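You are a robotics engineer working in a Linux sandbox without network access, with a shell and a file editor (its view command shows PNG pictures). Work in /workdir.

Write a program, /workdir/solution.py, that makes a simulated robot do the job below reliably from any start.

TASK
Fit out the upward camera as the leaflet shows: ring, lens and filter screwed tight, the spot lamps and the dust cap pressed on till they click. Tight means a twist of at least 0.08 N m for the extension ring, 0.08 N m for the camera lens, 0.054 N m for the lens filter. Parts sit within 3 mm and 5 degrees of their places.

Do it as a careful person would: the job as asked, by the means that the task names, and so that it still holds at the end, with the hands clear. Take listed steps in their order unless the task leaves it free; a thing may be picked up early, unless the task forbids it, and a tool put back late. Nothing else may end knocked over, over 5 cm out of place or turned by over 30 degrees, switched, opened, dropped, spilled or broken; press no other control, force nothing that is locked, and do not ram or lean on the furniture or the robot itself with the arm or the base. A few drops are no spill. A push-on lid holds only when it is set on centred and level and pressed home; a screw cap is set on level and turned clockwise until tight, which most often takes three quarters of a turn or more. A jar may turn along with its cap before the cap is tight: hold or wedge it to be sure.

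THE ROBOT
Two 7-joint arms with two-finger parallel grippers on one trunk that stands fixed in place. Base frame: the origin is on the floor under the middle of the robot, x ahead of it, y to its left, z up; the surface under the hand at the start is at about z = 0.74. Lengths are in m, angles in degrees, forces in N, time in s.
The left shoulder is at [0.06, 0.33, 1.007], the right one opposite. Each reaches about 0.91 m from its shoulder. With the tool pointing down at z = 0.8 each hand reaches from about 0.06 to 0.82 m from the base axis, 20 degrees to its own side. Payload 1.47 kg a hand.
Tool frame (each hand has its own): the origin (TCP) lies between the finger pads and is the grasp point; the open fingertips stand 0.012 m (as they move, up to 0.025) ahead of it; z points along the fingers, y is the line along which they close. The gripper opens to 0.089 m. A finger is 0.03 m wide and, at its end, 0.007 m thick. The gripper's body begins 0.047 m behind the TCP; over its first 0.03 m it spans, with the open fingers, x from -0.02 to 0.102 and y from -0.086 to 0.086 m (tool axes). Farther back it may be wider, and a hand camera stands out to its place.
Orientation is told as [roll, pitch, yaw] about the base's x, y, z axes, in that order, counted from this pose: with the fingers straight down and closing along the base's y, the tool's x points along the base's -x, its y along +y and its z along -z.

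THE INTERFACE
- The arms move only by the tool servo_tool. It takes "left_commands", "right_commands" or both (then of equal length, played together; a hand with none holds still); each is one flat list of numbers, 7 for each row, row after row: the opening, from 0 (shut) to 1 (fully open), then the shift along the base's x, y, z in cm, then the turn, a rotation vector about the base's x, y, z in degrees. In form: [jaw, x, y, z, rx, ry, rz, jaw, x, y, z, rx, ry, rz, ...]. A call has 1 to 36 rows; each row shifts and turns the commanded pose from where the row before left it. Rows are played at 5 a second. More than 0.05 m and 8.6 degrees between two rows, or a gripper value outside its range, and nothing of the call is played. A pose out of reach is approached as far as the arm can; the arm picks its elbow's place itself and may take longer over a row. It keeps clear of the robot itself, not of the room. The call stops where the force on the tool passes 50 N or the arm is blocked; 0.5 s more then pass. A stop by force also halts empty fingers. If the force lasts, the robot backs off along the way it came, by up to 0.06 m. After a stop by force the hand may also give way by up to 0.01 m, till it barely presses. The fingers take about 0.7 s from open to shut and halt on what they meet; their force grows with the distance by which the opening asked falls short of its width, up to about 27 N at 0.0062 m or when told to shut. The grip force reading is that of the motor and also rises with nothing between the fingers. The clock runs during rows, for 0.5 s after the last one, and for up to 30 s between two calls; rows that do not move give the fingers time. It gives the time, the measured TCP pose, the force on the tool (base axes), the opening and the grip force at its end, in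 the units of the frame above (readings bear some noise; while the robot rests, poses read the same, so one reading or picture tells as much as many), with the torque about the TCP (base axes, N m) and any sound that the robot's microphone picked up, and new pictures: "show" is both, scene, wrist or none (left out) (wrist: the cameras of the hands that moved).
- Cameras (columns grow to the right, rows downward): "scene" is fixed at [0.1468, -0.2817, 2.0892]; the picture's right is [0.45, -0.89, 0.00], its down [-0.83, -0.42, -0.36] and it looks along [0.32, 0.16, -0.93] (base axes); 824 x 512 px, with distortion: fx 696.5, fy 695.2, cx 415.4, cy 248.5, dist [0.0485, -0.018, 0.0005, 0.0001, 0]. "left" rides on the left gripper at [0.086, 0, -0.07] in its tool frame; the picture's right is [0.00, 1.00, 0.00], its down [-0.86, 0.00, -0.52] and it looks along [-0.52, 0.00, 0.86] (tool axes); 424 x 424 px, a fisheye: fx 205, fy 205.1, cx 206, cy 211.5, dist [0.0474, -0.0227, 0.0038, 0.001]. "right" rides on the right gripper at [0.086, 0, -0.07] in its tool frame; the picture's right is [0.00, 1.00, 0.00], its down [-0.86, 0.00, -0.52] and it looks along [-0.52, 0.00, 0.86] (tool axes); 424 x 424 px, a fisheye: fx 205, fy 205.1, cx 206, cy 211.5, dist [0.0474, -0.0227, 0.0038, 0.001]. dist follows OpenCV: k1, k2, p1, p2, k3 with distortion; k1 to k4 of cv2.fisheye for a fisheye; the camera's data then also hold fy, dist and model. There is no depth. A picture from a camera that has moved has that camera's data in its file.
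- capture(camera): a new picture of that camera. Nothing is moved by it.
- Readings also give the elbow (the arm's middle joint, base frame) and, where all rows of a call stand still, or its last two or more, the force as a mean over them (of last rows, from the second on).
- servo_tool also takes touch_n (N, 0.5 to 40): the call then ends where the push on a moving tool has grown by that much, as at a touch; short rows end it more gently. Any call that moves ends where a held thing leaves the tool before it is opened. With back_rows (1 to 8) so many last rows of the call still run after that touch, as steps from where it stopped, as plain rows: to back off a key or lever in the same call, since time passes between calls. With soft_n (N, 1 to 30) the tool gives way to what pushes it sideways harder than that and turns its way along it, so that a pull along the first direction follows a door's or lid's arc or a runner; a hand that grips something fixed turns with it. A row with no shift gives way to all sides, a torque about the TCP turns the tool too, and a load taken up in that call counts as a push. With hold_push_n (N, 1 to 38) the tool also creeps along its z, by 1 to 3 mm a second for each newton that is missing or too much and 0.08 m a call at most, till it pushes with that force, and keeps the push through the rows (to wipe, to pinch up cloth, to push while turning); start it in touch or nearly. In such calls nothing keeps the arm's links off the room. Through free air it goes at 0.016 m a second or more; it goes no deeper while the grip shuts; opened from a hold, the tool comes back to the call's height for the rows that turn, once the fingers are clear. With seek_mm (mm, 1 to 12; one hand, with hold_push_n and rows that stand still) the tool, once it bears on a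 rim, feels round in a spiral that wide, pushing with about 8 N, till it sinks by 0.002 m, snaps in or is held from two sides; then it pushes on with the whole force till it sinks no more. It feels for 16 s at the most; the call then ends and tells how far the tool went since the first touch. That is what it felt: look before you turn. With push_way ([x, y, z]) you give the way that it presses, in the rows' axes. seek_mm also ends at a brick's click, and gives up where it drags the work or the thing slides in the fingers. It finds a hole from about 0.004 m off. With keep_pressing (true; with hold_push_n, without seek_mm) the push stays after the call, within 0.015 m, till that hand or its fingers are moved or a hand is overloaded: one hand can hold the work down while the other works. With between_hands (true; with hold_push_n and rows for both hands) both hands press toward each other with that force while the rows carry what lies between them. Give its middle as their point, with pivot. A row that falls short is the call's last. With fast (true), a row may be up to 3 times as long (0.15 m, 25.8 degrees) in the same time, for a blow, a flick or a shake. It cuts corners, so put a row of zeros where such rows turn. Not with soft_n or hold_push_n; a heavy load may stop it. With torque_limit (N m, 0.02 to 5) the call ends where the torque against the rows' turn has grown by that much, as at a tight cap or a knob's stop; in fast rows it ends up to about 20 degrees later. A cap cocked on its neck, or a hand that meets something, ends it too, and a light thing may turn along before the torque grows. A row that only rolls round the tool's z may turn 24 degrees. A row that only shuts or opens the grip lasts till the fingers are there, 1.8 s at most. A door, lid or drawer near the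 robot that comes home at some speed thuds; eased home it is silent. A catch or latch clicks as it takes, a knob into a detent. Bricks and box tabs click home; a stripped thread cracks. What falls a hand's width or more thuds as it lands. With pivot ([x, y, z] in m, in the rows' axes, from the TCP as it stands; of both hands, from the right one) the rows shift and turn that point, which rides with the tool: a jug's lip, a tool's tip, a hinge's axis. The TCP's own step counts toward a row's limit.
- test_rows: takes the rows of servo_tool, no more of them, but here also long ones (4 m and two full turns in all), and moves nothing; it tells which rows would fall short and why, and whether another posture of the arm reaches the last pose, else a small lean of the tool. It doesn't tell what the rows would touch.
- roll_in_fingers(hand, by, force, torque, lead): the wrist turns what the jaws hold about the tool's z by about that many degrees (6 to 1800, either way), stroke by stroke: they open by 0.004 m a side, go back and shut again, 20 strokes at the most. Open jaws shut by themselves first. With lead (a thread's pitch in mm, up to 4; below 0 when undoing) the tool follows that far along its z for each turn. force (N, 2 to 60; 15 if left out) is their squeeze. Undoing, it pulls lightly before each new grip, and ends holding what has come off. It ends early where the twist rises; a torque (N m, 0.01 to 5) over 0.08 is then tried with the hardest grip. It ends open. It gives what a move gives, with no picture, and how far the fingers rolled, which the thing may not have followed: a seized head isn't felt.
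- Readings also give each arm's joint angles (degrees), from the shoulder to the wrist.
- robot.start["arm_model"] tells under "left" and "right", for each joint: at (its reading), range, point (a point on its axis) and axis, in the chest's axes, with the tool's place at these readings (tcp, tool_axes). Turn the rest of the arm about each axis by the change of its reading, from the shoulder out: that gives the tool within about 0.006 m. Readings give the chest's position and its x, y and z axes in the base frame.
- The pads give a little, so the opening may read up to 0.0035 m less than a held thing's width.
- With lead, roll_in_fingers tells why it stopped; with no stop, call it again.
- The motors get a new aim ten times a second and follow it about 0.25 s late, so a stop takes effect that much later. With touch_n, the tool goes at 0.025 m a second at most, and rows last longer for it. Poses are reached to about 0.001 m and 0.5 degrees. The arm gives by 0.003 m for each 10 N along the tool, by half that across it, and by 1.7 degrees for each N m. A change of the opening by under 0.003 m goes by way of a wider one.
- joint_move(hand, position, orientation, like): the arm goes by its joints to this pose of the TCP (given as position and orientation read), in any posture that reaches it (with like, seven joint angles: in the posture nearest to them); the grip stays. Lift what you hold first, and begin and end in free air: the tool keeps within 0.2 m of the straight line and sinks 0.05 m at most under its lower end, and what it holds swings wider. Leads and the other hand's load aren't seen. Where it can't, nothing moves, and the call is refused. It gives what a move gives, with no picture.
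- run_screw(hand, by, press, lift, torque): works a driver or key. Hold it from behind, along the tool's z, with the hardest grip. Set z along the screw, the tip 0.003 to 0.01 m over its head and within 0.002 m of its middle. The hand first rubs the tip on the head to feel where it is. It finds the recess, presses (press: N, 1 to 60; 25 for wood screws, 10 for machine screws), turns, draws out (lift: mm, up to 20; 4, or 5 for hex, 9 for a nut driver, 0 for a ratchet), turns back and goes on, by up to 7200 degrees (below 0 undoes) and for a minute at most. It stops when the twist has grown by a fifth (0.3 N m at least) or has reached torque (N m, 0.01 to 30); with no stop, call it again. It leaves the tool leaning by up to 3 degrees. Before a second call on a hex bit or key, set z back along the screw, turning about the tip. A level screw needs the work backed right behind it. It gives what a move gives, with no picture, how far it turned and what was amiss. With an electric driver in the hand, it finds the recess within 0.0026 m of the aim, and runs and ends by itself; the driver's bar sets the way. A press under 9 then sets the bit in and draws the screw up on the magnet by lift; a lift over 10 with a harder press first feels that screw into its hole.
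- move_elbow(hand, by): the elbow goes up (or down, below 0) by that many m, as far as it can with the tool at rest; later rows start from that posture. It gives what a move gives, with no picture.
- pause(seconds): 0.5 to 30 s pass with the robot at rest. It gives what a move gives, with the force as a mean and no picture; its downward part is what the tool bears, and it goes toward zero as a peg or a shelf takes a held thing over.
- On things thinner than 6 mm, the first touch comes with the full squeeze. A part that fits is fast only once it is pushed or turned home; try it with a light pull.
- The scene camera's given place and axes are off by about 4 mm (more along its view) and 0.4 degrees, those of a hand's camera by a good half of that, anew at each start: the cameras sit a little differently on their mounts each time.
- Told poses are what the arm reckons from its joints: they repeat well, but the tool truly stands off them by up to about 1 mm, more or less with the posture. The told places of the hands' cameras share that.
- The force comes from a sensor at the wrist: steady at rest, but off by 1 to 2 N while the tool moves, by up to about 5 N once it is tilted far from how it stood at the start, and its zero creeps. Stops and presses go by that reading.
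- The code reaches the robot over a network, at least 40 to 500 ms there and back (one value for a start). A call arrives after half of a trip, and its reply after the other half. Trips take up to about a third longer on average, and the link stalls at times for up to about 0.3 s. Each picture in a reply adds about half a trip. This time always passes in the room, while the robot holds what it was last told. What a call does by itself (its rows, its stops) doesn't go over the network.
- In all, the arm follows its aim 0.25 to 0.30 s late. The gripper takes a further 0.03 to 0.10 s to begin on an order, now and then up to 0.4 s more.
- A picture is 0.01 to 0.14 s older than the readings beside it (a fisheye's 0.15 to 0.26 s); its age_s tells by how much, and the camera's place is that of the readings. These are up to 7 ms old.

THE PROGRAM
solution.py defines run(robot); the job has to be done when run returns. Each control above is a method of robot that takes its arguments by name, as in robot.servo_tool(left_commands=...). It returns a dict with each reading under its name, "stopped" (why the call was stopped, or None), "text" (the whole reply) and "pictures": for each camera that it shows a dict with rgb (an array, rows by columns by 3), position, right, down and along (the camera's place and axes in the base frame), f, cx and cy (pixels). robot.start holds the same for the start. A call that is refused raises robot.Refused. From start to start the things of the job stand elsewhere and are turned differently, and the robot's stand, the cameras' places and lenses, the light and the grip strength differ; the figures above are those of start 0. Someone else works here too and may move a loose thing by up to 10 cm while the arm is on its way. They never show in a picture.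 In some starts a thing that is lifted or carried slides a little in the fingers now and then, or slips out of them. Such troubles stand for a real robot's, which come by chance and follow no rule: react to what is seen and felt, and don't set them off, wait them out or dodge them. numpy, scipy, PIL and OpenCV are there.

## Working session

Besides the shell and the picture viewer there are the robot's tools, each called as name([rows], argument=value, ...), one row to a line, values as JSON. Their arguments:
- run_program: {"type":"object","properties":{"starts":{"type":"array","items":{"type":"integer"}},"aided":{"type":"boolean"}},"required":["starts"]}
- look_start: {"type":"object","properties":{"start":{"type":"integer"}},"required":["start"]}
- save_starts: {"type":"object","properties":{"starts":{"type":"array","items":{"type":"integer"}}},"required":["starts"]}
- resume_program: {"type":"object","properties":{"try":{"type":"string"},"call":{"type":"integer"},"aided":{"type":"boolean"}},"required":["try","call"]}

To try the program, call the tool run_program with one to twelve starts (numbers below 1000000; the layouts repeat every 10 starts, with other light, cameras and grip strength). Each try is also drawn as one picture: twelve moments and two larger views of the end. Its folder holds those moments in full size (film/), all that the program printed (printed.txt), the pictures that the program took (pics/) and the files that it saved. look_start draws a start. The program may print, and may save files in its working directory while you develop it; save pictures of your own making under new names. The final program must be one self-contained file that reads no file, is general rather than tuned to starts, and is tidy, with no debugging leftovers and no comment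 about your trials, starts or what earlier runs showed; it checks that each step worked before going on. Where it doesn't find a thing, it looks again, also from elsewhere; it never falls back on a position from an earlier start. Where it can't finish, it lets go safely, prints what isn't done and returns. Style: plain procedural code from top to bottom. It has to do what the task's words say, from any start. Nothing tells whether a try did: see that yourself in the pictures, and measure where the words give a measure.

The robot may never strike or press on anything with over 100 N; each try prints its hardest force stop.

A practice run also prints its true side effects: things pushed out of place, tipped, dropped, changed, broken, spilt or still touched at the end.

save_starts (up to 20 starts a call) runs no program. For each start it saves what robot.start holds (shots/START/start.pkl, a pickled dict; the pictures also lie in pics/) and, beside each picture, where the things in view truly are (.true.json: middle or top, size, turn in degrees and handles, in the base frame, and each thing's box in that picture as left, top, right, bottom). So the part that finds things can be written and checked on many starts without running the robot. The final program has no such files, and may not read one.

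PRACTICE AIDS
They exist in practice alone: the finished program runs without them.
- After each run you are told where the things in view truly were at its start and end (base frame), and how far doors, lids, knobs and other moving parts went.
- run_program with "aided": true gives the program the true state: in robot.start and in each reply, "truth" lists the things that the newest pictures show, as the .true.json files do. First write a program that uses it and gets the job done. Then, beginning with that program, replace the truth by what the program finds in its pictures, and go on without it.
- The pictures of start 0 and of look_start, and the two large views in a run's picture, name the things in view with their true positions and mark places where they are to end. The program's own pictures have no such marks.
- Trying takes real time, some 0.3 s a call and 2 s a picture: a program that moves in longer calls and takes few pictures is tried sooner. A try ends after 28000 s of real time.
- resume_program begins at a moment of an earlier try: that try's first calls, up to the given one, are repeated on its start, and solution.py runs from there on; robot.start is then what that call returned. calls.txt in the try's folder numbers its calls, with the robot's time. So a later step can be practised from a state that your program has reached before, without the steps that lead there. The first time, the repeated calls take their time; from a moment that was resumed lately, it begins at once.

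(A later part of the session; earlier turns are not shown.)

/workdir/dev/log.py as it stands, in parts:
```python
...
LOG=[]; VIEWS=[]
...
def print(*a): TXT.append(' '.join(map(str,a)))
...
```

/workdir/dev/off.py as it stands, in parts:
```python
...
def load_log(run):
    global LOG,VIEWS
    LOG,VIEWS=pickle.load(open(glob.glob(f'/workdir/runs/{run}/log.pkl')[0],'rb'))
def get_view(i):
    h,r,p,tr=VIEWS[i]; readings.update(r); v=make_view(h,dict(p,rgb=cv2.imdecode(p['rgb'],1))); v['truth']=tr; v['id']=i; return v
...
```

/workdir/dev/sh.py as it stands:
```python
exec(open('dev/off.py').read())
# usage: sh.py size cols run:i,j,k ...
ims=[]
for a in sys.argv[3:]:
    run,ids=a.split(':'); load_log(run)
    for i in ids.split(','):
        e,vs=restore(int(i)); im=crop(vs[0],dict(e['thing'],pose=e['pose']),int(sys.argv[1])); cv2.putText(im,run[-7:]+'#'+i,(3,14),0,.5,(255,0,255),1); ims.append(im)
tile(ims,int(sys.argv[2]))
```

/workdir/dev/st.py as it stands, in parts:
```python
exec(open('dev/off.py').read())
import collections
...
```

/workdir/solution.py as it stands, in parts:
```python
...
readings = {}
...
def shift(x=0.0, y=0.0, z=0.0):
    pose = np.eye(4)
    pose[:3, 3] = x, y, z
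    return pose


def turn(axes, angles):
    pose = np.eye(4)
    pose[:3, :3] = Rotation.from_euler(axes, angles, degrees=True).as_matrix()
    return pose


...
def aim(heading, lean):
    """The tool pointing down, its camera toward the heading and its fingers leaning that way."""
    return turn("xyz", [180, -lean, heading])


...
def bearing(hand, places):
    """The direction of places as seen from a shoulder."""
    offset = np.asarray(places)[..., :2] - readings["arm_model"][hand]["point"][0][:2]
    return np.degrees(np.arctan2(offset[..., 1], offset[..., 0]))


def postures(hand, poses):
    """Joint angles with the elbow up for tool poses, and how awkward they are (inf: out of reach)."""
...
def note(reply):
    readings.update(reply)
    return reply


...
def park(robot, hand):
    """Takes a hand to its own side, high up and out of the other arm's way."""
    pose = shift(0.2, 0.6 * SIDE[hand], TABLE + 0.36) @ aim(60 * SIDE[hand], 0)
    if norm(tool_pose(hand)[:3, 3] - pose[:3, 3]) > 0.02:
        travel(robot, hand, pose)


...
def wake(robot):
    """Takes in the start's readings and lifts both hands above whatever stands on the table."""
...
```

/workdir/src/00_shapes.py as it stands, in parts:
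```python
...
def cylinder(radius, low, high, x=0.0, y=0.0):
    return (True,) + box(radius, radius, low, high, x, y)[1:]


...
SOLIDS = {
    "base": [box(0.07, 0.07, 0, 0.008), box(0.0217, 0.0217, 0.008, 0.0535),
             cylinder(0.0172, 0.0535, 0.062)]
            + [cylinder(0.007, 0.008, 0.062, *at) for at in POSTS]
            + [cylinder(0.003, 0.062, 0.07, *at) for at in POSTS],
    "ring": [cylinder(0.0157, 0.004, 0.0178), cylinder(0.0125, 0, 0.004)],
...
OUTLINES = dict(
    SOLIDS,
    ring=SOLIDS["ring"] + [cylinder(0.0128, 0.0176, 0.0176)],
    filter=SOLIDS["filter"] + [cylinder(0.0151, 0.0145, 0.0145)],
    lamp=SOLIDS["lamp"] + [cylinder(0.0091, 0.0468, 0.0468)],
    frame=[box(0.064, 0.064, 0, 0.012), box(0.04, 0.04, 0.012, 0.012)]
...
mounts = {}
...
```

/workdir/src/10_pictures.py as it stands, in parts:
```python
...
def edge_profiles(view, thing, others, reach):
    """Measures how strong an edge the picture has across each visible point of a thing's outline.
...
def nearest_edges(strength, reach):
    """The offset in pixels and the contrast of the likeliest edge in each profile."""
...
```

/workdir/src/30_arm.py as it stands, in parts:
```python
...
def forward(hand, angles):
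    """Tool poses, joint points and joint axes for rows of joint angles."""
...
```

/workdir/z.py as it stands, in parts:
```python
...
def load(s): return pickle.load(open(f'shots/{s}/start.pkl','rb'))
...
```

run_program(starts=[11,13,17,36], aided=true)

```text
start 11: the program ran to its end; ended at 1031 s after 542 calls; force stops 0; side effects: none; picture: runs/021_start11/film.png
truly, at the start (base frame, m): lamp frame middle [0.705, 0.318, 0.746], turned 9.0 degrees; extension ring middle [0.711, -0.209, 0.749], turned 107.0 degrees; camera lens middle [0.635, -0.242, 0.764], turned 127.0 degrees; lens filter middle [0.566, 0.009, 0.747], turned 143.0 degrees; spot lamp middle [0.693, -0.105, 0.763], turned -86.0 degrees; spot lamp middle [0.713, 0.13, 0.763], turned -51.0 degrees; spot lamp middle [0.68, 0.191, 0.763], turned 77.0 degrees; spot lamp middle [0.561, 0.112, 0.763], turned 54.0 degrees; dust cap middle [0.726, -0.39, 0.746], turned -1.0 degrees; leaflet middle [0.416, -0.018, 0.873], turned 88.0 degrees; lamp holder middle [0.57, 0.25, 0.748], turned 90.0 degrees; black antistatic tote middle [0.39, -0.42, 0.767], turned 87.0 degrees; price list book middle [0.39, 0.43, 0.748], turned 94.0 degrees
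truly, at the end (base frame, m): lamp frame middle [0.71, 0.01, 0.808], turned 0.0 degrees; extension ring middle [0.71, 0.01, 0.807], turned 179.0 degrees; camera lens middle [0.71, 0.01, 0.836], turned -173.0 degrees; lens filter middle [0.71, 0.01, 0.865], turned 143.0 degrees; spot lamp middle [0.762, 0.01, 0.829], turned -101.0 degrees; spot lamp middle [0.71, 0.062, 0.829], turned -111.0 degrees; spot lamp middle [0.658, 0.01, 0.829], turned 77.0 degrees; spot lamp middle [0.71, -0.042, 0.829], turned 99.0 degrees; dust cap middle [0.71, 0.01, 0.873], turned 29.0 degrees; black antistatic tote middle [0.39, -0.42, 0.767], turned 87.0 degrees; price list book middle [0.39, 0.43, 0.748], turned 94.0 degrees
TROUBLE the ring is not where it was seen
END t 1031.3 cpu 82

start 13: the program ran to its end; ended at 1069 s after 543 calls; force stops 0; side effects: none; picture: runs/021_start13/film.png
truly, at the start (base frame, m): lamp frame middle [0.48, -0.533, 0.746], turned -7.0 degrees; extension ring middle [0.449, -0.404, 0.749], turned -88.0 degrees; camera lens middle [0.55, -0.088, 0.764], turned -67.0 degrees; lens filter middle [0.694, -0.358, 0.747], turned 56.0 degrees; spot lamp middle [0.583, -0.678, 0.763], turned 119.0 degrees; spot lamp middle [0.696, -0.665, 0.751], turned -86.0 degrees; spot lamp middle [0.65, -0.519, 0.751], turned -75.0 degrees; spot lamp middle [0.665, -0.728, 0.763], turned -107.0 degrees; dust cap middle [0.687, -0.048, 0.746], turned 109.0 degrees
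truly, at the end (base frame, m): lamp frame middle [0.59, -0.36, 0.808], turned 0.0 degrees; extension ring middle [0.59, -0.36, 0.807], turned -29.0 degrees; camera lens middle [0.59, -0.36, 0.836], turned -41.0 degrees; lens filter middle [0.59, -0.36, 0.865], turned 102.0 degrees; spot lamp middle [0.642, -0.36, 0.829], turned 150.0 degrees; spot lamp middle [0.59, -0.412, 0.829], turned 163.0 degrees; spot lamp middle [0.59, -0.308, 0.829], turned 41.0 degrees; spot lamp middle [0.538, -0.36, 0.829], turned -77.0 degrees; dust cap middle [0.59, -0.36, 0.873], turned 79.0 degrees
TROUBLE the lens is not where it was seen
END t 1069.1 cpu 89

start 17: the program ran to its end; ended at 1076 s after 573 calls; force stops 0; side effects: none; picture: runs/021_start17/film.png
truly, at the start (base frame, m): lamp frame middle [0.504, -0.218, 0.746], turned 2.0 degrees; extension ring middle [0.657, 0.181, 0.749], turned -65.0 degrees; camera lens middle [0.6, 0.256, 0.764], turned -18.0 degrees; lens filter middle [0.728, 0.028, 0.747], turned -118.0 degrees; spot lamp middle [0.492, 0.12, 0.763], turned -47.0 degrees; spot lamp middle [0.676, -0.319, 0.763], turned 178.0 degrees; spot lamp middle [0.661, -0.089, 0.763], turned -124.0 degrees; spot lamp middle [0.649, -0.189, 0.763], turned -100.0 degrees; dust cap middle [0.441, 0.056, 0.746], turned 98.0 degrees
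truly, at the end (base frame, m): lamp frame middle [0.59, 0.04, 0.808], turned 90.0 degrees; extension ring middle [0.59, 0.04, 0.807], turned -35.0 degrees; camera lens middle [0.59, 0.04, 0.836], turned 12.0 degrees; lens filter middle [0.59, 0.04, 0.865], turned -47.0 degrees; spot lamp middle [0.642, 0.04, 0.829], turned -47.0 degrees; spot lamp middle [0.538, 0.04, 0.829], turned -167.0 degrees; spot lamp middle [0.59, -0.012, 0.829], turned -65.0 degrees; spot lamp middle [0.59, 0.092, 0.829], turned -41.0 degrees; dust cap middle [0.59, 0.04, 0.873], turned 84.0 degrees
TROUBLE the filter is not where it was seen
END t 1076.0 cpu 95

start 36: the program ran to its end; ended at 962 s after 556 calls; force stops 0; side effects: none; picture: runs/021_start36/film.png
truly, at the start (base frame, m): lamp frame middle [0.486, -0.167, 0.746], turned 63.0 degrees; extension ring middle [0.598, 0.342, 0.749], turned -15.0 degrees; camera lens middle [0.67, 0.308, 0.764], turned 7.0 degrees; lens filter middle [0.712, 0.218, 0.747], turned -122.0 degrees; spot lamp middle [0.757, -0.159, 0.751], turned -106.0 degrees; spot lamp middle [0.724, -0.047, 0.763], turned 62.0 degrees; spot lamp middle [0.629, -0.326, 0.763], turned -143.0 degrees; spot lamp middle [0.7, 0.088, 0.763], turned -127.0 degrees; dust cap middle [0.565, 0.164, 0.746], turned 159.0 degrees; lamp holder middle [0.701, -0.167, 0.748], turned -92.0 degrees
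truly, at the end (base frame, m): lamp frame middle [0.59, 0.04, 0.808], turned 90.0 degrees; extension ring middle [0.59, 0.04, 0.807], turned 0.0 degrees; camera lens middle [0.59, 0.04, 0.836], turned 22.0 degrees; lens filter middle [0.59, 0.04, 0.865], turned -84.0 degrees; spot lamp middle [0.59, -0.012, 0.829], turned -106.0 degrees; spot lamp middle [0.59, 0.092, 0.829], turned 106.0 degrees; spot lamp middle [0.538, 0.04, 0.829], turned -124.0 degrees; spot lamp middle [0.642, 0.04, 0.829], turned -128.0 degrees; dust cap middle [0.59, 0.04, 0.873], turned 114.0 degrees
END t 962.0 cpu 78
```

```bash
cd /workdir; for s in 11 13 17 36; do echo == $s; grep -E 'posture|after|REACH|TROUBLE|Error|Refused|^(ring|lens|filter|frame|lamp|cap)' runs/021_start$s/log.txt | tr -s ' ' | tr -d . | cut -c1-150 | head -40; done
```

```text
== 11
 posture [ 51 -9 -32 -1 -21 6 25] [-63 -33 -0 125 -0 88 -3]
 after [ 2 0 -1 -0 -1 0 1]
 posture [ 12 -1 -10 -0 -12 1 9] [-12 -40 0 146 0 43 -0]
 after [ 0 0 -1 -0 -0 0 0]
 posture [ 27 -2 -18 -0 -11 1 12] [-63 -33 0 125 0 88 -3]
 after [ 2 0 -1 0 -1 -0 1]
 posture [-34 1 35 0 -4 -0 3] [ 17 4 0 107 0 38 -0]
 after [-3 -0 3 0 -1 -0 0]
 posture [ 12 0 -12 -0 0 0 -0] [ -8 -0 0 112 0 38 -0]
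 after [ 12 0 -12 -0 0 0 -0]
 posture [ 9 -1 -7 0 -9 0 6] [-12 -40 -0 146 0 44 -0]
 posture [ 34 -4 -22 -0 -13 2 16] [-63 -33 -0 125 -0 88 -3]
 after [ 2 -0 -1 0 -1 -0 1]
 posture [-13 3 30 0 -28 -1 10] [ 17 59 1 47 20 73 -90]
 after [-1 0 1 -0 -1 0 0]
 posture [-17 3 23 1 -12 -10 3] [ 5 36 2 93 81 50 -129]
 after [-0 -0 0 0 -0 -0 0]
 posture [ 25 4 -31 -1 31 4 -19] [26 35 0 93 0 32 -0]
 after [-0 -0 0 0 -1 0 0]
 posture [ 9 0 -11 0 10 -1 -7] [ 30 37 -0 88 -15 38 39]
 posture [ 10 2 -23 1 20 -2 -7] [ 35 58 -1 48 -20 73 90]
 after [ 1 -0 -1 0 1 -0 -0]
 posture [ 38 -5 -25 -0 -15 3 17] [-63 -33 0 125 0 88 -3]
 after [ 2 -0 -2 0 -1 -0 1]
 posture [-20 5 33 -2 -27 9 12] [ 35 46 -1 72 -20 53 68]
 after [ 0 -0 -0 0 0 -0 -0]
 posture [-5 0 7 -1 -6 1 4] [ 31 38 -0 86 -15 39 38]
 posture [-14 1 17 -0 -18 1 11] [28 36 0 90 0 34 -0]
 after [-0 -0 0 0 0 -0 -0]
 posture [-31 6 33 5 -48 -13 33] [ 22 33 3 104 65 18 -88]
 after [-1 0 2 0 -2 -1 1]
 posture [ 5 0 -9 -1 8 2 -4] [ 20 46 1 71 20 54 -68]
 posture [ 34 -4 -23 -0 -13 2 16] [-63 -33 -0 125 -0 88 -3]
 after [ 2 0 -1 -0 -1 0 1]
 posture [-24 3 27 -1 -25 2 17] [ 17 25 0 101 0 23 -1]
 after [-0 0 0 -0 -0 0 -0]
 posture [ 6 -0 -6 0 -3 -0 2] [ -1 -7 0 142 1 14 -1]
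 posture [ 29 -3 -20 -0 -12 1 13] [-63 -33 0 125 0 88 -3]
 after [ 2 0 -1 -0 -1 -0 1]
 posture [-39 0 39 -0 -3 0 2] [ 23 1 -0 133 -0 15 0]
== 13
 posture [ 14 -1 -10 -0 -5 0 6] [-63 -33 -0 125 0 88 -3]
 after [ 2 0 -1 -0 -1 0 1]
 posture [-11 -1 10 0 10 0 -7] [ 24 -34 0 142 -0 41 0]
 posture [-10 0 10 -0 -1 0 1] [ 17 4 0 107 -0 38 0]
 posture [ 31 -3 -21 -0 -12 2 14] [-63 -33 0 125 -0 88 -3]
 after [ 2 -0 -1 0 -1 0 1]
 posture [-34 1 35 0 -4 -0 3] [ 17 4 -0 107 -0 38 0]
 after [-1 -0 1 0 -0 -0 0]
 posture [ 11 -0 -11 0 0 -0 -0] [ -8 -1 -0 112 -0 38 0]
 posture [10 -1 -8 0 -9 0 7] [-12 -41 0 146 -0 44 0]
 posture [-19 1 21 -0 -8 1 6] [ -2 17 0 111 0 52 76]
 after [ 1 -0 -1 0 -0 -0 -0]
 posture [-7 -0 8 0 -3 -0 2] [ -3 16 0 113 0 51 0]
 posture [-22 1 23 0 -5 0 4] [ -4 9 0 111 0 48 -76]
 after [-1 -0 1 0 -0 -0 0]
 posture [-9 1 14 1 -9 -4 4] [ -31 48 1 69 43 94 -139]
 after [-1 0 2 -0 -1 -0 1]
 posture [ 19 -1 -13 0 -7 1 8] [-63 -33 -0 125 0 88 -3]
 after [ 2 0 -1 -0 -1 0 1]
 posture [-15 6 41 2 -43 -11 11] [ 34 68 2 44 65 60 -100]
 after [-0 0 0 -0 -0 0 0]
 posture [ 8 1 -15 -2 17 6 -6] [ 47 59 2 62 38 29 -59]
 after [ 0 -0 -1 0 1 0 -1]
 posture [ 14 2 -18 -2 36 4 -24] [52 46 -0 74 -0 8 0]
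 after [ 0 0 -0 -0 -0 0 1]
 posture [ 19 4 -32 2 46 -5 -25] [ 58 51 -2 62 -38 25 58]
 after [-0 -0 0 0 0 -0 -0]
 posture [ 8 1 -22 2 20 -7 -4] [ 71 61 -2 44 -65 56 100]
 after [ 1 0 -2 -1 2 -0 -1]
 posture [ 44 -7 -29 -1 -18 4 21] [-63 -33 0 125 -0 88 -3]
 after [ 2 0 -1 -0 -1 0 1]
 posture [-34 -3 38 -2 34 3 -25] [ 38 -17 0 152 0 15 -0]
 after [ 0 0 -0 0 1 -0 -1]
 posture [ 8 0 -9 0 7 -0 -5] [ 7 19 0 108 0 22 -0]
 posture [ 8 -0 -9 -0 -3 -0 3] [ 8 -7 0 141 0 15 -0]
 posture [ 5 -0 -6 -0 -9 0 6] [ 12 -41 -0 168 0 22 -0]
 posture [ 9 -0 -12 -0 -15 1 10] [-20 -36 -0 165 0 20 -0]
 after [ 1 -0 -1 -0 -1 0 0]
 posture [ 7 0 -7 0 4 0 -3] [-34 11 0 119 0 18 -0]
 posture [ 11 -0 -12 0 -6 -0 5] [-43 -10 -0 144 0 14 -0]
== 17
 posture [ 42 -6 -28 -1 -17 4 19] [-63 -33 -0 125 0 88 -3]
 after [ 2 0 -1 -0 -1 -0 1]
 posture [-14 -1 12 -0 11 1 -9] [ 24 -34 -0 142 0 41 -0]
 after [-1 0 1 -0 0 0 -0]
 posture [ 13 -1 -10 -0 -12 1 9] [-12 -41 -0 146 0 44 -0]
 after [ 1 0 -1 -0 -1 0 1]
 posture [ 26 -2 -17 -0 -10 1 11] [-63 -33 -0 125 0 88 -3]
 after [ 2 -0 -2 0 -1 0 1]
 posture [-37 1 38 0 -5 -0 3] [ 17 4 -0 107 -0 38 0]
 after [-10 0 11 -0 -1 -0 1]
 posture [-10 -1 9 0 9 -0 -7] [ 24 -34 0 142 -0 41 0]
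 posture [ 29 -3 -19 -0 -11 1 13] [-63 -33 -0 125 0 88 -3]
 after [ 2 0 -1 -0 -1 -0 1]
 posture [-27 5 35 -1 -23 3 14] [ 28 31 0 91 0 59 -76]
 after [ 0 0 -0 -0 0 0 -0]
 posture [-13 1 17 1 -10 -6 4] [ 0 38 2 89 59 73 -134]
 after [ 1 0 -2 -0 1 0 0]
 posture [ 20 2 -25 -0 15 1 -9] [29 29 0 93 0 58 -0]
 after [-0 0 0 -0 -0 -0 0]
 posture [ 19 1 -23 0 11 0 -7] [30 22 0 91 0 54 76]
 after [ 0 0 -0 -1 -0 0 -0]
 posture [ 12 1 -16 1 9 -6 -4] [ 57 37 -2 90 -59 72 135]
 after [ 1 0 -1 -0 0 -0 -0]
 posture [ 57 -11 -28 -2 -30 10 32] [-63 -41 -0 125 0 84 -3]
 after [-1 -0 1 -0 1 0 -0]
 posture [-23 5 34 -1 -25 4 13] [36 39 0 77 -0 64 76]
 after [-0 0 0 -1 0 0 0]
 posture [ 13 2 -20 1 13 -7 -5] [ 62 44 -2 78 -59 74 130]
 after [ 1 -0 -1 0 0 -0 -0]
 posture [-21 2 27 -0 -14 1 8] [35 21 0 80 -0 55 0]
 after [-1 0 1 -0 -0 0 0]
 posture [-16 2 22 -0 -14 1 8] [ 34 31 0 78 -0 60 -76]
 after [-1 -0 1 0 -1 -0 0]
 posture [-16 2 24 2 -15 -9 6] [ 8 44 2 78 59 74 -130]
 after [-1 0 2 -0 -1 -1 0]
 posture [ 32 -3 -21 -1 -13 2 15] [-63 -33 -0 125 0 88 -3]
 after [ 2 -0 -1 0 -1 -0 1]
 posture [-27 3 30 -1 -27 3 18] [ 14 23 0 103 0 23 -0]
 after [-0 0 0 -0 -0 0 0]
 posture [ 6 0 -7 -0 5 0 -3] [ -4 19 0 109 0 21 -0]
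== 36
 posture [ 52 -10 -33 -1 -22 6 25] [-63 -33 -0 125 -0 88 -3]
 after [ 2 -0 -1 0 -1 -0 1]
 posture [-14 -1 12 0 11 0 -8] [ 24 -33 -0 142 0 41 -0]
 after [-2 -0 1 0 1 -0 -1]
 posture [ 13 -1 -10 -0 -12 1 9] [-12 -40 -0 146 0 44 -0]
 after [ 0 0 -0 0 0 -0 -0]
 posture [ 26 -2 -18 -0 -10 1 12] [-63 -33 -0 125 0 88 -3]
 after [ 2 0 -1 -0 -1 0 1]
 posture [-36 1 37 -0 -5 1 3] [ 17 4 -0 107 -0 39 0]
 after [-1 0 1 -0 0 0 -0]
 posture [ 10 -0 -10 0 -0 -0 0] [ -8 -0 -0 112 -0 38 0]
 posture [ 9 -0 -8 0 -9 0 7] [-12 -40 0 146 -0 44 0]
 posture [ 34 -4 -23 -0 -14 2 16] [-63 -33 -0 125 -0 88 -3]
 after [ 2 -0 -1 0 -1 -0 1]
 posture [-28 5 36 -1 -23 3 14] [ 28 30 -0 92 -0 58 -76]
 after [ 0 0 -0 -0 0 0 0]
 posture [-13 1 17 1 -9 -6 4] [ 0 37 1 90 59 72 -135]
 after [ 1 0 -2 -0 1 1 -0]
 posture [ 20 2 -25 -0 15 1 -9] [29 29 -0 94 -0 57 -0]
 after [-1 0 1 -0 -1 -0 0]
 posture [ 19 2 -23 -0 11 1 -7] [30 22 -0 92 -0 54 76]
 after [ 0 0 -0 -0 0 0 -0]
 posture [ 12 1 -16 1 9 -6 -3] [ 57 37 -1 90 -59 72 135]
 after [ 0 0 -1 -0 0 -0 -0]
 posture [ 58 -13 -35 -1 -25 8 29] [-63 -33 -0 125 0 88 -3]
 after [ 2 -0 -1 0 -1 -0 1]
 posture [-24 6 36 -1 -27 4 14] [36 39 -0 76 -0 64 76]
 after [-0 -0 0 0 0 -0 0]
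 posture [ 13 2 -20 1 13 -7 -5] [ 62 44 -2 78 -59 74 129]
 after [ 1 0 -1 -0 1 -0 -0]
 posture [-21 2 27 -1 -14 1 8] [35 22 -0 79 -0 55 0]
 after [-1 -0 1 0 -1 -0 0]
 posture [-16 1 22 0 -14 0 7] [ 34 31 -0 77 -0 60 -76]
 after [-1 0 1 -0 -1 0 0]
 posture [-15 3 24 1 -16 -8 6] [ 8 44 2 78 59 74 -130]
 after [-2 0 2 -0 -1 -1 0]
 posture [ 32 -4 -21 -0 -13 2 14] [-63 -33 -0 125 -0 88 -3]
 after [ 2 -0 -2 0 -1 -0 1]
 posture [-25 3 28 -1 -24 2 16] [ 15 23 -0 103 -0 23 0]
 after [-0 0 0 -0 -0 0 0]
```

```bash
cd /workdir; cat > dev/r8.py <<'E'
def run(robot):
    import pickle
    wake(robot); park(robot,'right'); h='left'; rng=np.random.default_rng(int(readings['t']*1000)); out=[]
    while len(out)<160:
        p=np.array([rng.uniform(.3,.62),rng.uniform(0,.6),rng.uniform(.98,1.12)])
        pose=shift(*p)@aim(bearing(h,p)+rng.uniform(-110,110),rng.uniform(-30,70)); q,c=postures(h,pose[None])
        if not np.isfinite(c[0]): continue
        a=np.array(readings[h+'_joint angles']); t=readings['t']
        o=Rotation.from_matrix((pose @ turn("y", 180))[:3, :3]).as_euler("xyz", degrees=True)
        try: note(robot.joint_move(hand=h,position=pose[:3,3].tolist(),orientation=o.tolist(),like=q[0].tolist())); b=np.array(readings[h+'_joint angles'])
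        except robot.Refused: b=None
        out.append((a,q[0],b,readings['t']-t))
    pickle.dump((out,{k:v for k,v in readings.items() if k!='pictures'}),open('jm.pkl','wb'))
E
cat src/*.py dev/r8.py > solution.py
```

```text
(no output)
```

run_program(starts=[4], aided=true)

```text
start 4: the program ran to its end; ended at 501 s after 164 calls; force stops 0; side effects: none; picture: runs/022_start4/film.png
truly, at the start (base frame, m): lamp frame middle [0.539, -0.153, 0.746], turned -102.0 degrees; extension ring middle [0.637, 0.336, 0.749], turned 177.0 degrees; camera lens middle [0.619, 0.267, 0.764], turned -138.0 degrees; lens filter middle [0.757, 0.268, 0.747], turned 36.0 degrees; spot lamp middle [0.753, 0.084, 0.763], turned 41.0 degrees; spot lamp middle [0.715, 0.187, 0.763], turned 76.0 degrees; spot lamp middle [0.725, -0.199, 0.763], turned -95.0 degrees; spot lamp middle [0.713, -0.019, 0.763], turned 35.0 degrees; dust cap middle [0.543, 0.19, 0.746], turned -126.0 degrees
truly, at the end (base frame, m): lamp frame middle [0.539, -0.153, 0.746], turned -102.0 degrees; extension ring middle [0.637, 0.336, 0.749], turned 177.0 degrees; camera lens middle [0.619, 0.267, 0.764], turned -138.0 degrees; lens filter middle [0.757, 0.268, 0.747], turned 36.0 degrees; spot lamp middle [0.753, 0.084, 0.763], turned 41.0 degrees; spot lamp middle [0.715, 0.187, 0.763], turned 76.0 degrees; spot lamp middle [0.725, -0.199, 0.763], turned -95.0 degrees; spot lamp middle [0.713, -0.019, 0.763], turned 35.0 degrees; dust cap middle [0.543, 0.19, 0.746], turned -126.0 degrees
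    posture [ 34.  -4. -23.  -0. -14.   2.  16.] [-63. -33.   0. 125.   0.  88.  -3.]
    after [ 2.  0. -2.  0. -1.  0.  1.]
```

```bash
cd /workdir; cat > dev/t9.py <<'E'
exec(open('dev/off.py').read())
out,r=pickle.load(open('runs/022_start4/jm.pkl','rb')); readings.update(r); rows=[]
for a,q,b,t in out:
    T=forward('left',np.linspace(a,q,41))[0]; line=T[-1,:3,3]-T[0,:3,3]; d=T[:,:3,3]-T[0,:3,3]; u=np.clip(d@line/(line@line),0,1)
    R=Rotation.from_matrix(T[:,:3,:3]); ang=(R[-1]*R[0].inv()).magnitude(); length=(R[1:]*R[:-1].inv()).magnitude().sum()
    rows.append([-1 if b is None else np.abs(b-q).max(),t,1000*norm(line),1000*norm(d-u[:,None]*line,axis=1).max(),1000*norm(d-np.linspace(0,1,41)[:,None]*line,axis=1).max(),1000*(min(T[0,2,3],T[-1,2,3])-T[:,2,3].min()),np.degrees(ang),np.degrees(length),*(q-a)])
rows=np.array(rows); np.set_printoptions(precision=0); bad=(rows[:,0]<0)|(rows[:,0]>12); print(bad.sum()); print(rows[bad][np.argsort(rows[bad][:,3])][:22].astype(int)); print(rows[~bad][np.argsort(-rows[~bad][:,3])][:8].astype(int))
import matplotlib; matplotlib.use('Agg'); import matplotlib.pyplot as P
f,A=P.subplots(1,2,figsize=(10,4)); A[0].scatter(rows[:,2],rows[:,3],c=np.where(rows[:,0]<0,'r',np.where(bad,'orange','g')));A[1].scatter(rows[:,6],rows[:,7],c=np.where(rows[:,0]<0,'r',np.where(bad,'orange','g'))); f.savefig('v/a.png',dpi=80)
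E
python3 dev/t9.py
```

```text
5
[[  14    4  120   17   17    0   84   87  -15   10    0  -33   42   26 -121]
 [  12    4   85   29   30   24  138  153  -40   15    0    2   36   27 -168]
 [  12    2  417   53   53    0  155  155   56  -11    0   20    0  -35 -101]
 [  12    2  523   77   77    0  146  146  -54   -5   -7   22   -6  -47   93]
 [  13    5  336  116  149    0  108  164   30   12    1  -34 -101   70  217]]
[[   1    5  355  153  153   67  165  230   27  -15   -4   11 -103   72  237]
 [   0    5  248  119  119   63  147  250  -76   -3    0   23  109  -15 -246]
 [   1    2  540  116  124    0   96   96   75   71    1  -72  -15   19  -14]
 [   0    2  543  110  110    0   63   63   92   -7    2   10    3  -32   14]
 [   5    2  376  109  163    0   68  111   34   30    5  -59  -89   90   97]
 [   2    3  470   99  106    7   49   65   77    0    0   14  -22  -46  116]
 [   6    5  167   98   98   54  138  181  -16   13   -1   -6  111   21 -214]
 [   2    4  592   97  108    0   82  117 -109  -32    0   49   50   14 -142]]Traceback (most recent call last):
  File "/workdir/dev/t9.py", line 8, in <module>
    import matplotlib; matplotlib.use('Agg'); import matplotlib.pyplot as P
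    ^^^^^^^^^^^^^^^^^
ModuleNotFoundError: No module named 'matplotlib'
```

```bash
cd /workdir; cat > dev/r8.py <<'E'
def run(robot):
    wake(robot); np.set_printoptions(suppress=True)
    def jm(h,q):
        pose=forward(h,q[None])[0][0]
        o=Rotation.from_matrix((pose @ turn("y", 180))[:3, :3]).as_euler("xyz", degrees=True)
        try: note(robot.joint_move(hand=h,position=pose[:3,3].tolist(),orientation=o.tolist(),like=q.tolist())); return int(np.abs(readings[h+'_joint angles']-q).max())
        except robot.Refused: return -1
    for h,a,b in (('left',[28.6,29.4,0,92.8,.4,57.9,0],[28.8,18.1,0,148.5,.2,-70.6,0]),('right',[18.7,2.9,1.9,157.6,45.4,-13.2,-28.3],[22.5,18.7,.9,82,33.3,47.5,-84.2]),('right',[-34.3,40.3,4.4,95.3,75.4,21.8,-102],[-22.9,51.9,.6,56,26.5,108.4,37.9])):
        for off in ([0,0],[0,-10],[0,-25],[-70,0]):
            d=np.r_[off,0,0,0,0,0]; A=a+d; B=b+d; c=np.array(readings[h+'_joint angles']); pre=[jm(h,c+(A-c)*f-[0,20*np.sin(np.pi*f),0,0,0,0,0]) for f in (.25,.5,.75,1)]
            print(h,off,pre,jm(h,B),readings[h+'_joint angles'])
E
cat src/*.py dev/r8.py > solution.py
```

```text
(no output)
```

run_program(starts=[4], aided=true)

```text
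start 4: the program ran to its end; ended at 121 s after 62 calls; force stops 0; side effects: none; picture: runs/023_start4/film.png
truly, at the start (base frame, m): lamp frame middle [0.539, -0.153, 0.746], turned -102.0 degrees; extension ring middle [0.637, 0.336, 0.749], turned 177.0 degrees; camera lens middle [0.619, 0.267, 0.764], turned -138.0 degrees; lens filter middle [0.757, 0.268, 0.747], turned 36.0 degrees; spot lamp middle [0.753, 0.084, 0.763], turned 41.0 degrees; spot lamp middle [0.715, 0.187, 0.763], turned 76.0 degrees; spot lamp middle [0.725, -0.199, 0.763], turned -95.0 degrees; spot lamp middle [0.713, -0.019, 0.763], turned 35.0 degrees; dust cap middle [0.543, 0.19, 0.746], turned -126.0 degrees
truly, at the end (base frame, m): lamp frame middle [0.539, -0.153, 0.746], turned -102.0 degrees; extension ring middle [0.637, 0.336, 0.749], turned 177.0 degrees; camera lens middle [0.619, 0.267, 0.764], turned -138.0 degrees; lens filter middle [0.757, 0.268, 0.747], turned 36.0 degrees; spot lamp middle [0.753, 0.084, 0.763], turned 41.0 degrees; spot lamp middle [0.715, 0.187, 0.763], turned 76.0 degrees; spot lamp middle [0.725, -0.199, 0.763], turned -95.0 degrees; spot lamp middle [0.713, -0.019, 0.763], turned 35.0 degrees; dust cap middle [0.543, 0.19, 0.746], turned -126.0 degrees
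left [0, 0] [2, 2, 1, 0] 86 [95.5, 68.6, -86.1, 146.7, -10.6, -76.1, 71.0]
left [0, -10] [3, 6, 1, 0] 171 [101.6, -47.3, -69.4, 144.1, -171.6, 44.8, 129.5]
left [0, -25] [11, 4, 2, 4] 172 [-26.8, -47.9, 47.3, 143.9, 172.7, 43.9, -137.2]
left [-70, 0] [0, 2, 1, 0] 80 [24.0, 57.3, -80.4, 147.3, -9.3, -74.7, 58.6]
right [0, 0] [1, 0, 0, 2] 2 [20.1, 18.7, 3.8, 82.1, 32.3, 47.1, -83.8]
right [0, -10] [0, 0, 3, 2] 2 [20.0, 8.7, 3.8, 82.1, 32.4, 47.2, -83.7]
right [0, -25] [0, 0, 1, 3] 3 [26.0, -6.4, -2.1, 82.2, 32.4, 46.9, -83.6]
right [-70, 0] [1, 1, 1, 7] 2 [-49.8, 18.8, 3.8, 82.2, 32.1, 47.0, -83.4]
right [0, 0] [3, 0, 3, 1] 1 [-22.1, 51.5, -1.0, 56.7, 27.4, 108.2, 37.3]
right [0, -10] [0, 2, 3, 0] 1 [-22.3, 41.9, -0.7, 56.1, 27.1, 108.6, 37.5]
right [0, -25] [3, 4, 2, 1] 3 [-20.7, 26.8, -3.0, 56.0, 28.0, 108.8, 37.1]
right [-70, 0] [5, 2, 1, 1] 1 [-92.0, 51.6, -1.2, 56.5, 27.5, 108.4, 37.2]
```

```bash
cd /workdir; python3 dev/sh.py 420 3 017_start0:78,79,27 017_start14:78,27,51
```

```text
(no output)
```

View /workdir/v/a.png

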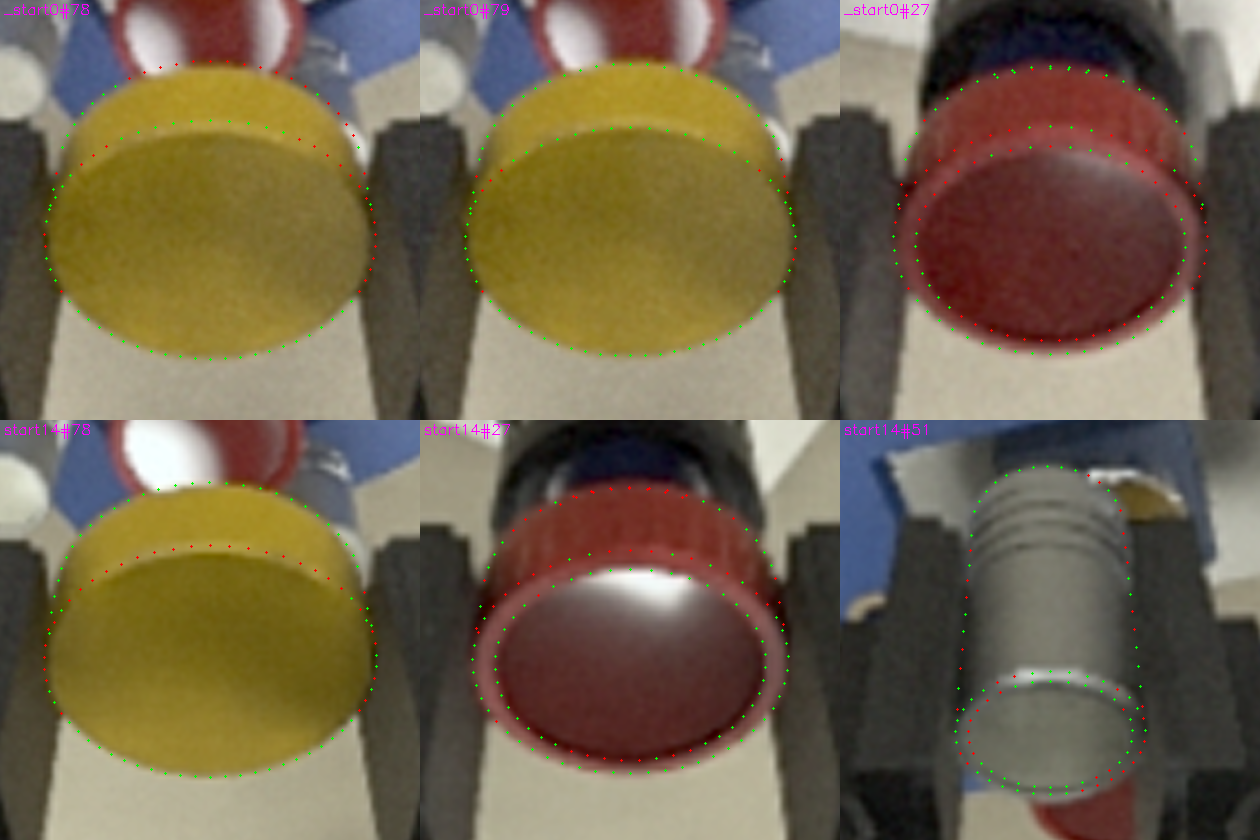

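```bash
cd /workdir; cat > dev/dim2.py <<'E'
exec(open('dev/off.py').read())
import collections
D=collections.defaultdict(list)
for run in sorted(glob.glob('runs/017_*')+glob.glob('runs/021_*')):
    load_log(run[5:])
    for i,e in enumerate(LOG):
        if e['what']!='fit' or len(e['views'])>1: continue
        k=e['thing']['kind']; sl=e['a'][0]
        if k in('base','frame') or e['q']<.5: continue
        if len(e['a'])>1 and sl[0]<.001 and LOG[i-1]['a'][0][0]==.0015: D[k].append((get_view(e['views'][0]),e['mounts'],e['thing']['pose'],1))
        elif sl[0]==.0015 and LOG[i-1].get('a',[[0]])[0][0]==.0015: D[k].append((get_view(e['views'][0]),e['mounts'],e['pose'],0))
M={'cap':([21.85,0,12,20.9,13],lambda p:[cylinder(p[0],p[1],p[2]),cylinder(p[3],p[4],p[4])]),
'filter':([17.6,3.5,14.5,15.1,14.5],lambda p:[cylinder(p[0],p[1],p[2]),cylinder(p[3],p[4],p[4])]),
'ring':([15.7,4,17.8,12.8,17.6],lambda p:[cylinder(p[0],p[1],p[2]),cylinder(p[3],p[4],p[4])]),
'lens':([17.9,5.5,48],lambda p:[cylinder(p[0],p[1],p[2])]),
'lamp':([10.5,8.7,46.8,9.1,46.8],lambda p:[cylinder(p[0],p[1],p[2]),cylinder(p[3],p[4],p[4])])}
for k in sys.argv[1:]:
    p,mk=M[k]; p=np.array(p,float); data=D[k][::max(1,len(D[k])//30)|1]
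    def f(p):
        OUTLINES[k]=mk(p/1000); SOLIDS[k]=[(True,OUTLINES[k][0][1],OUTLINES[k][0][2]-.0008)]; s=[[],[]]
        for v,m,pose,held in data:
            mounts.update(m); P,n,st=edge_profiles(v,{'kind':k,'pose':pose},[],2); o,c=nearest_edges(st,2); s[held].append(np.mean(np.exp(-(o/.9)**2)*np.minimum(c/8,1)))
        return np.array([np.mean(x) for x in s])
    b=f(p); print(k,len(data),b)
    for st in (.6,.3,.3,.15,.15):
        for i in range(len(p)):
            for d in (st,-st):
                q=p.copy(); q[i]+=d; c=f(q)
                if c.sum()>b.sum(): p,b=q,c; break
    print(k,p,b)
E
python3 dev/dim2.py cap filter ring lens lamp
```

```text
cap 22 [0.6109 0.4237]
cap [21.85  1.35 12.75 21.8  12.7 ] [0.8467 0.5736]
filter 29 [0.7067 0.5411]
filter [17.6   3.5  14.35 14.95 14.65] [0.7241 0.5602]
ring 28 [0.713  0.6095]
ring [15.7   4.45 18.25 13.4  17.  ] [0.749  0.6695]
lens 28 [0.8747 0.5746]
lens [17.9  6.1 48. ] [0.8685 0.5878]
lamp 36 [0.6229 0.5362]
lamp [10.65  9.15 46.95  8.8  46.95] [0.6506 0.5386]
```

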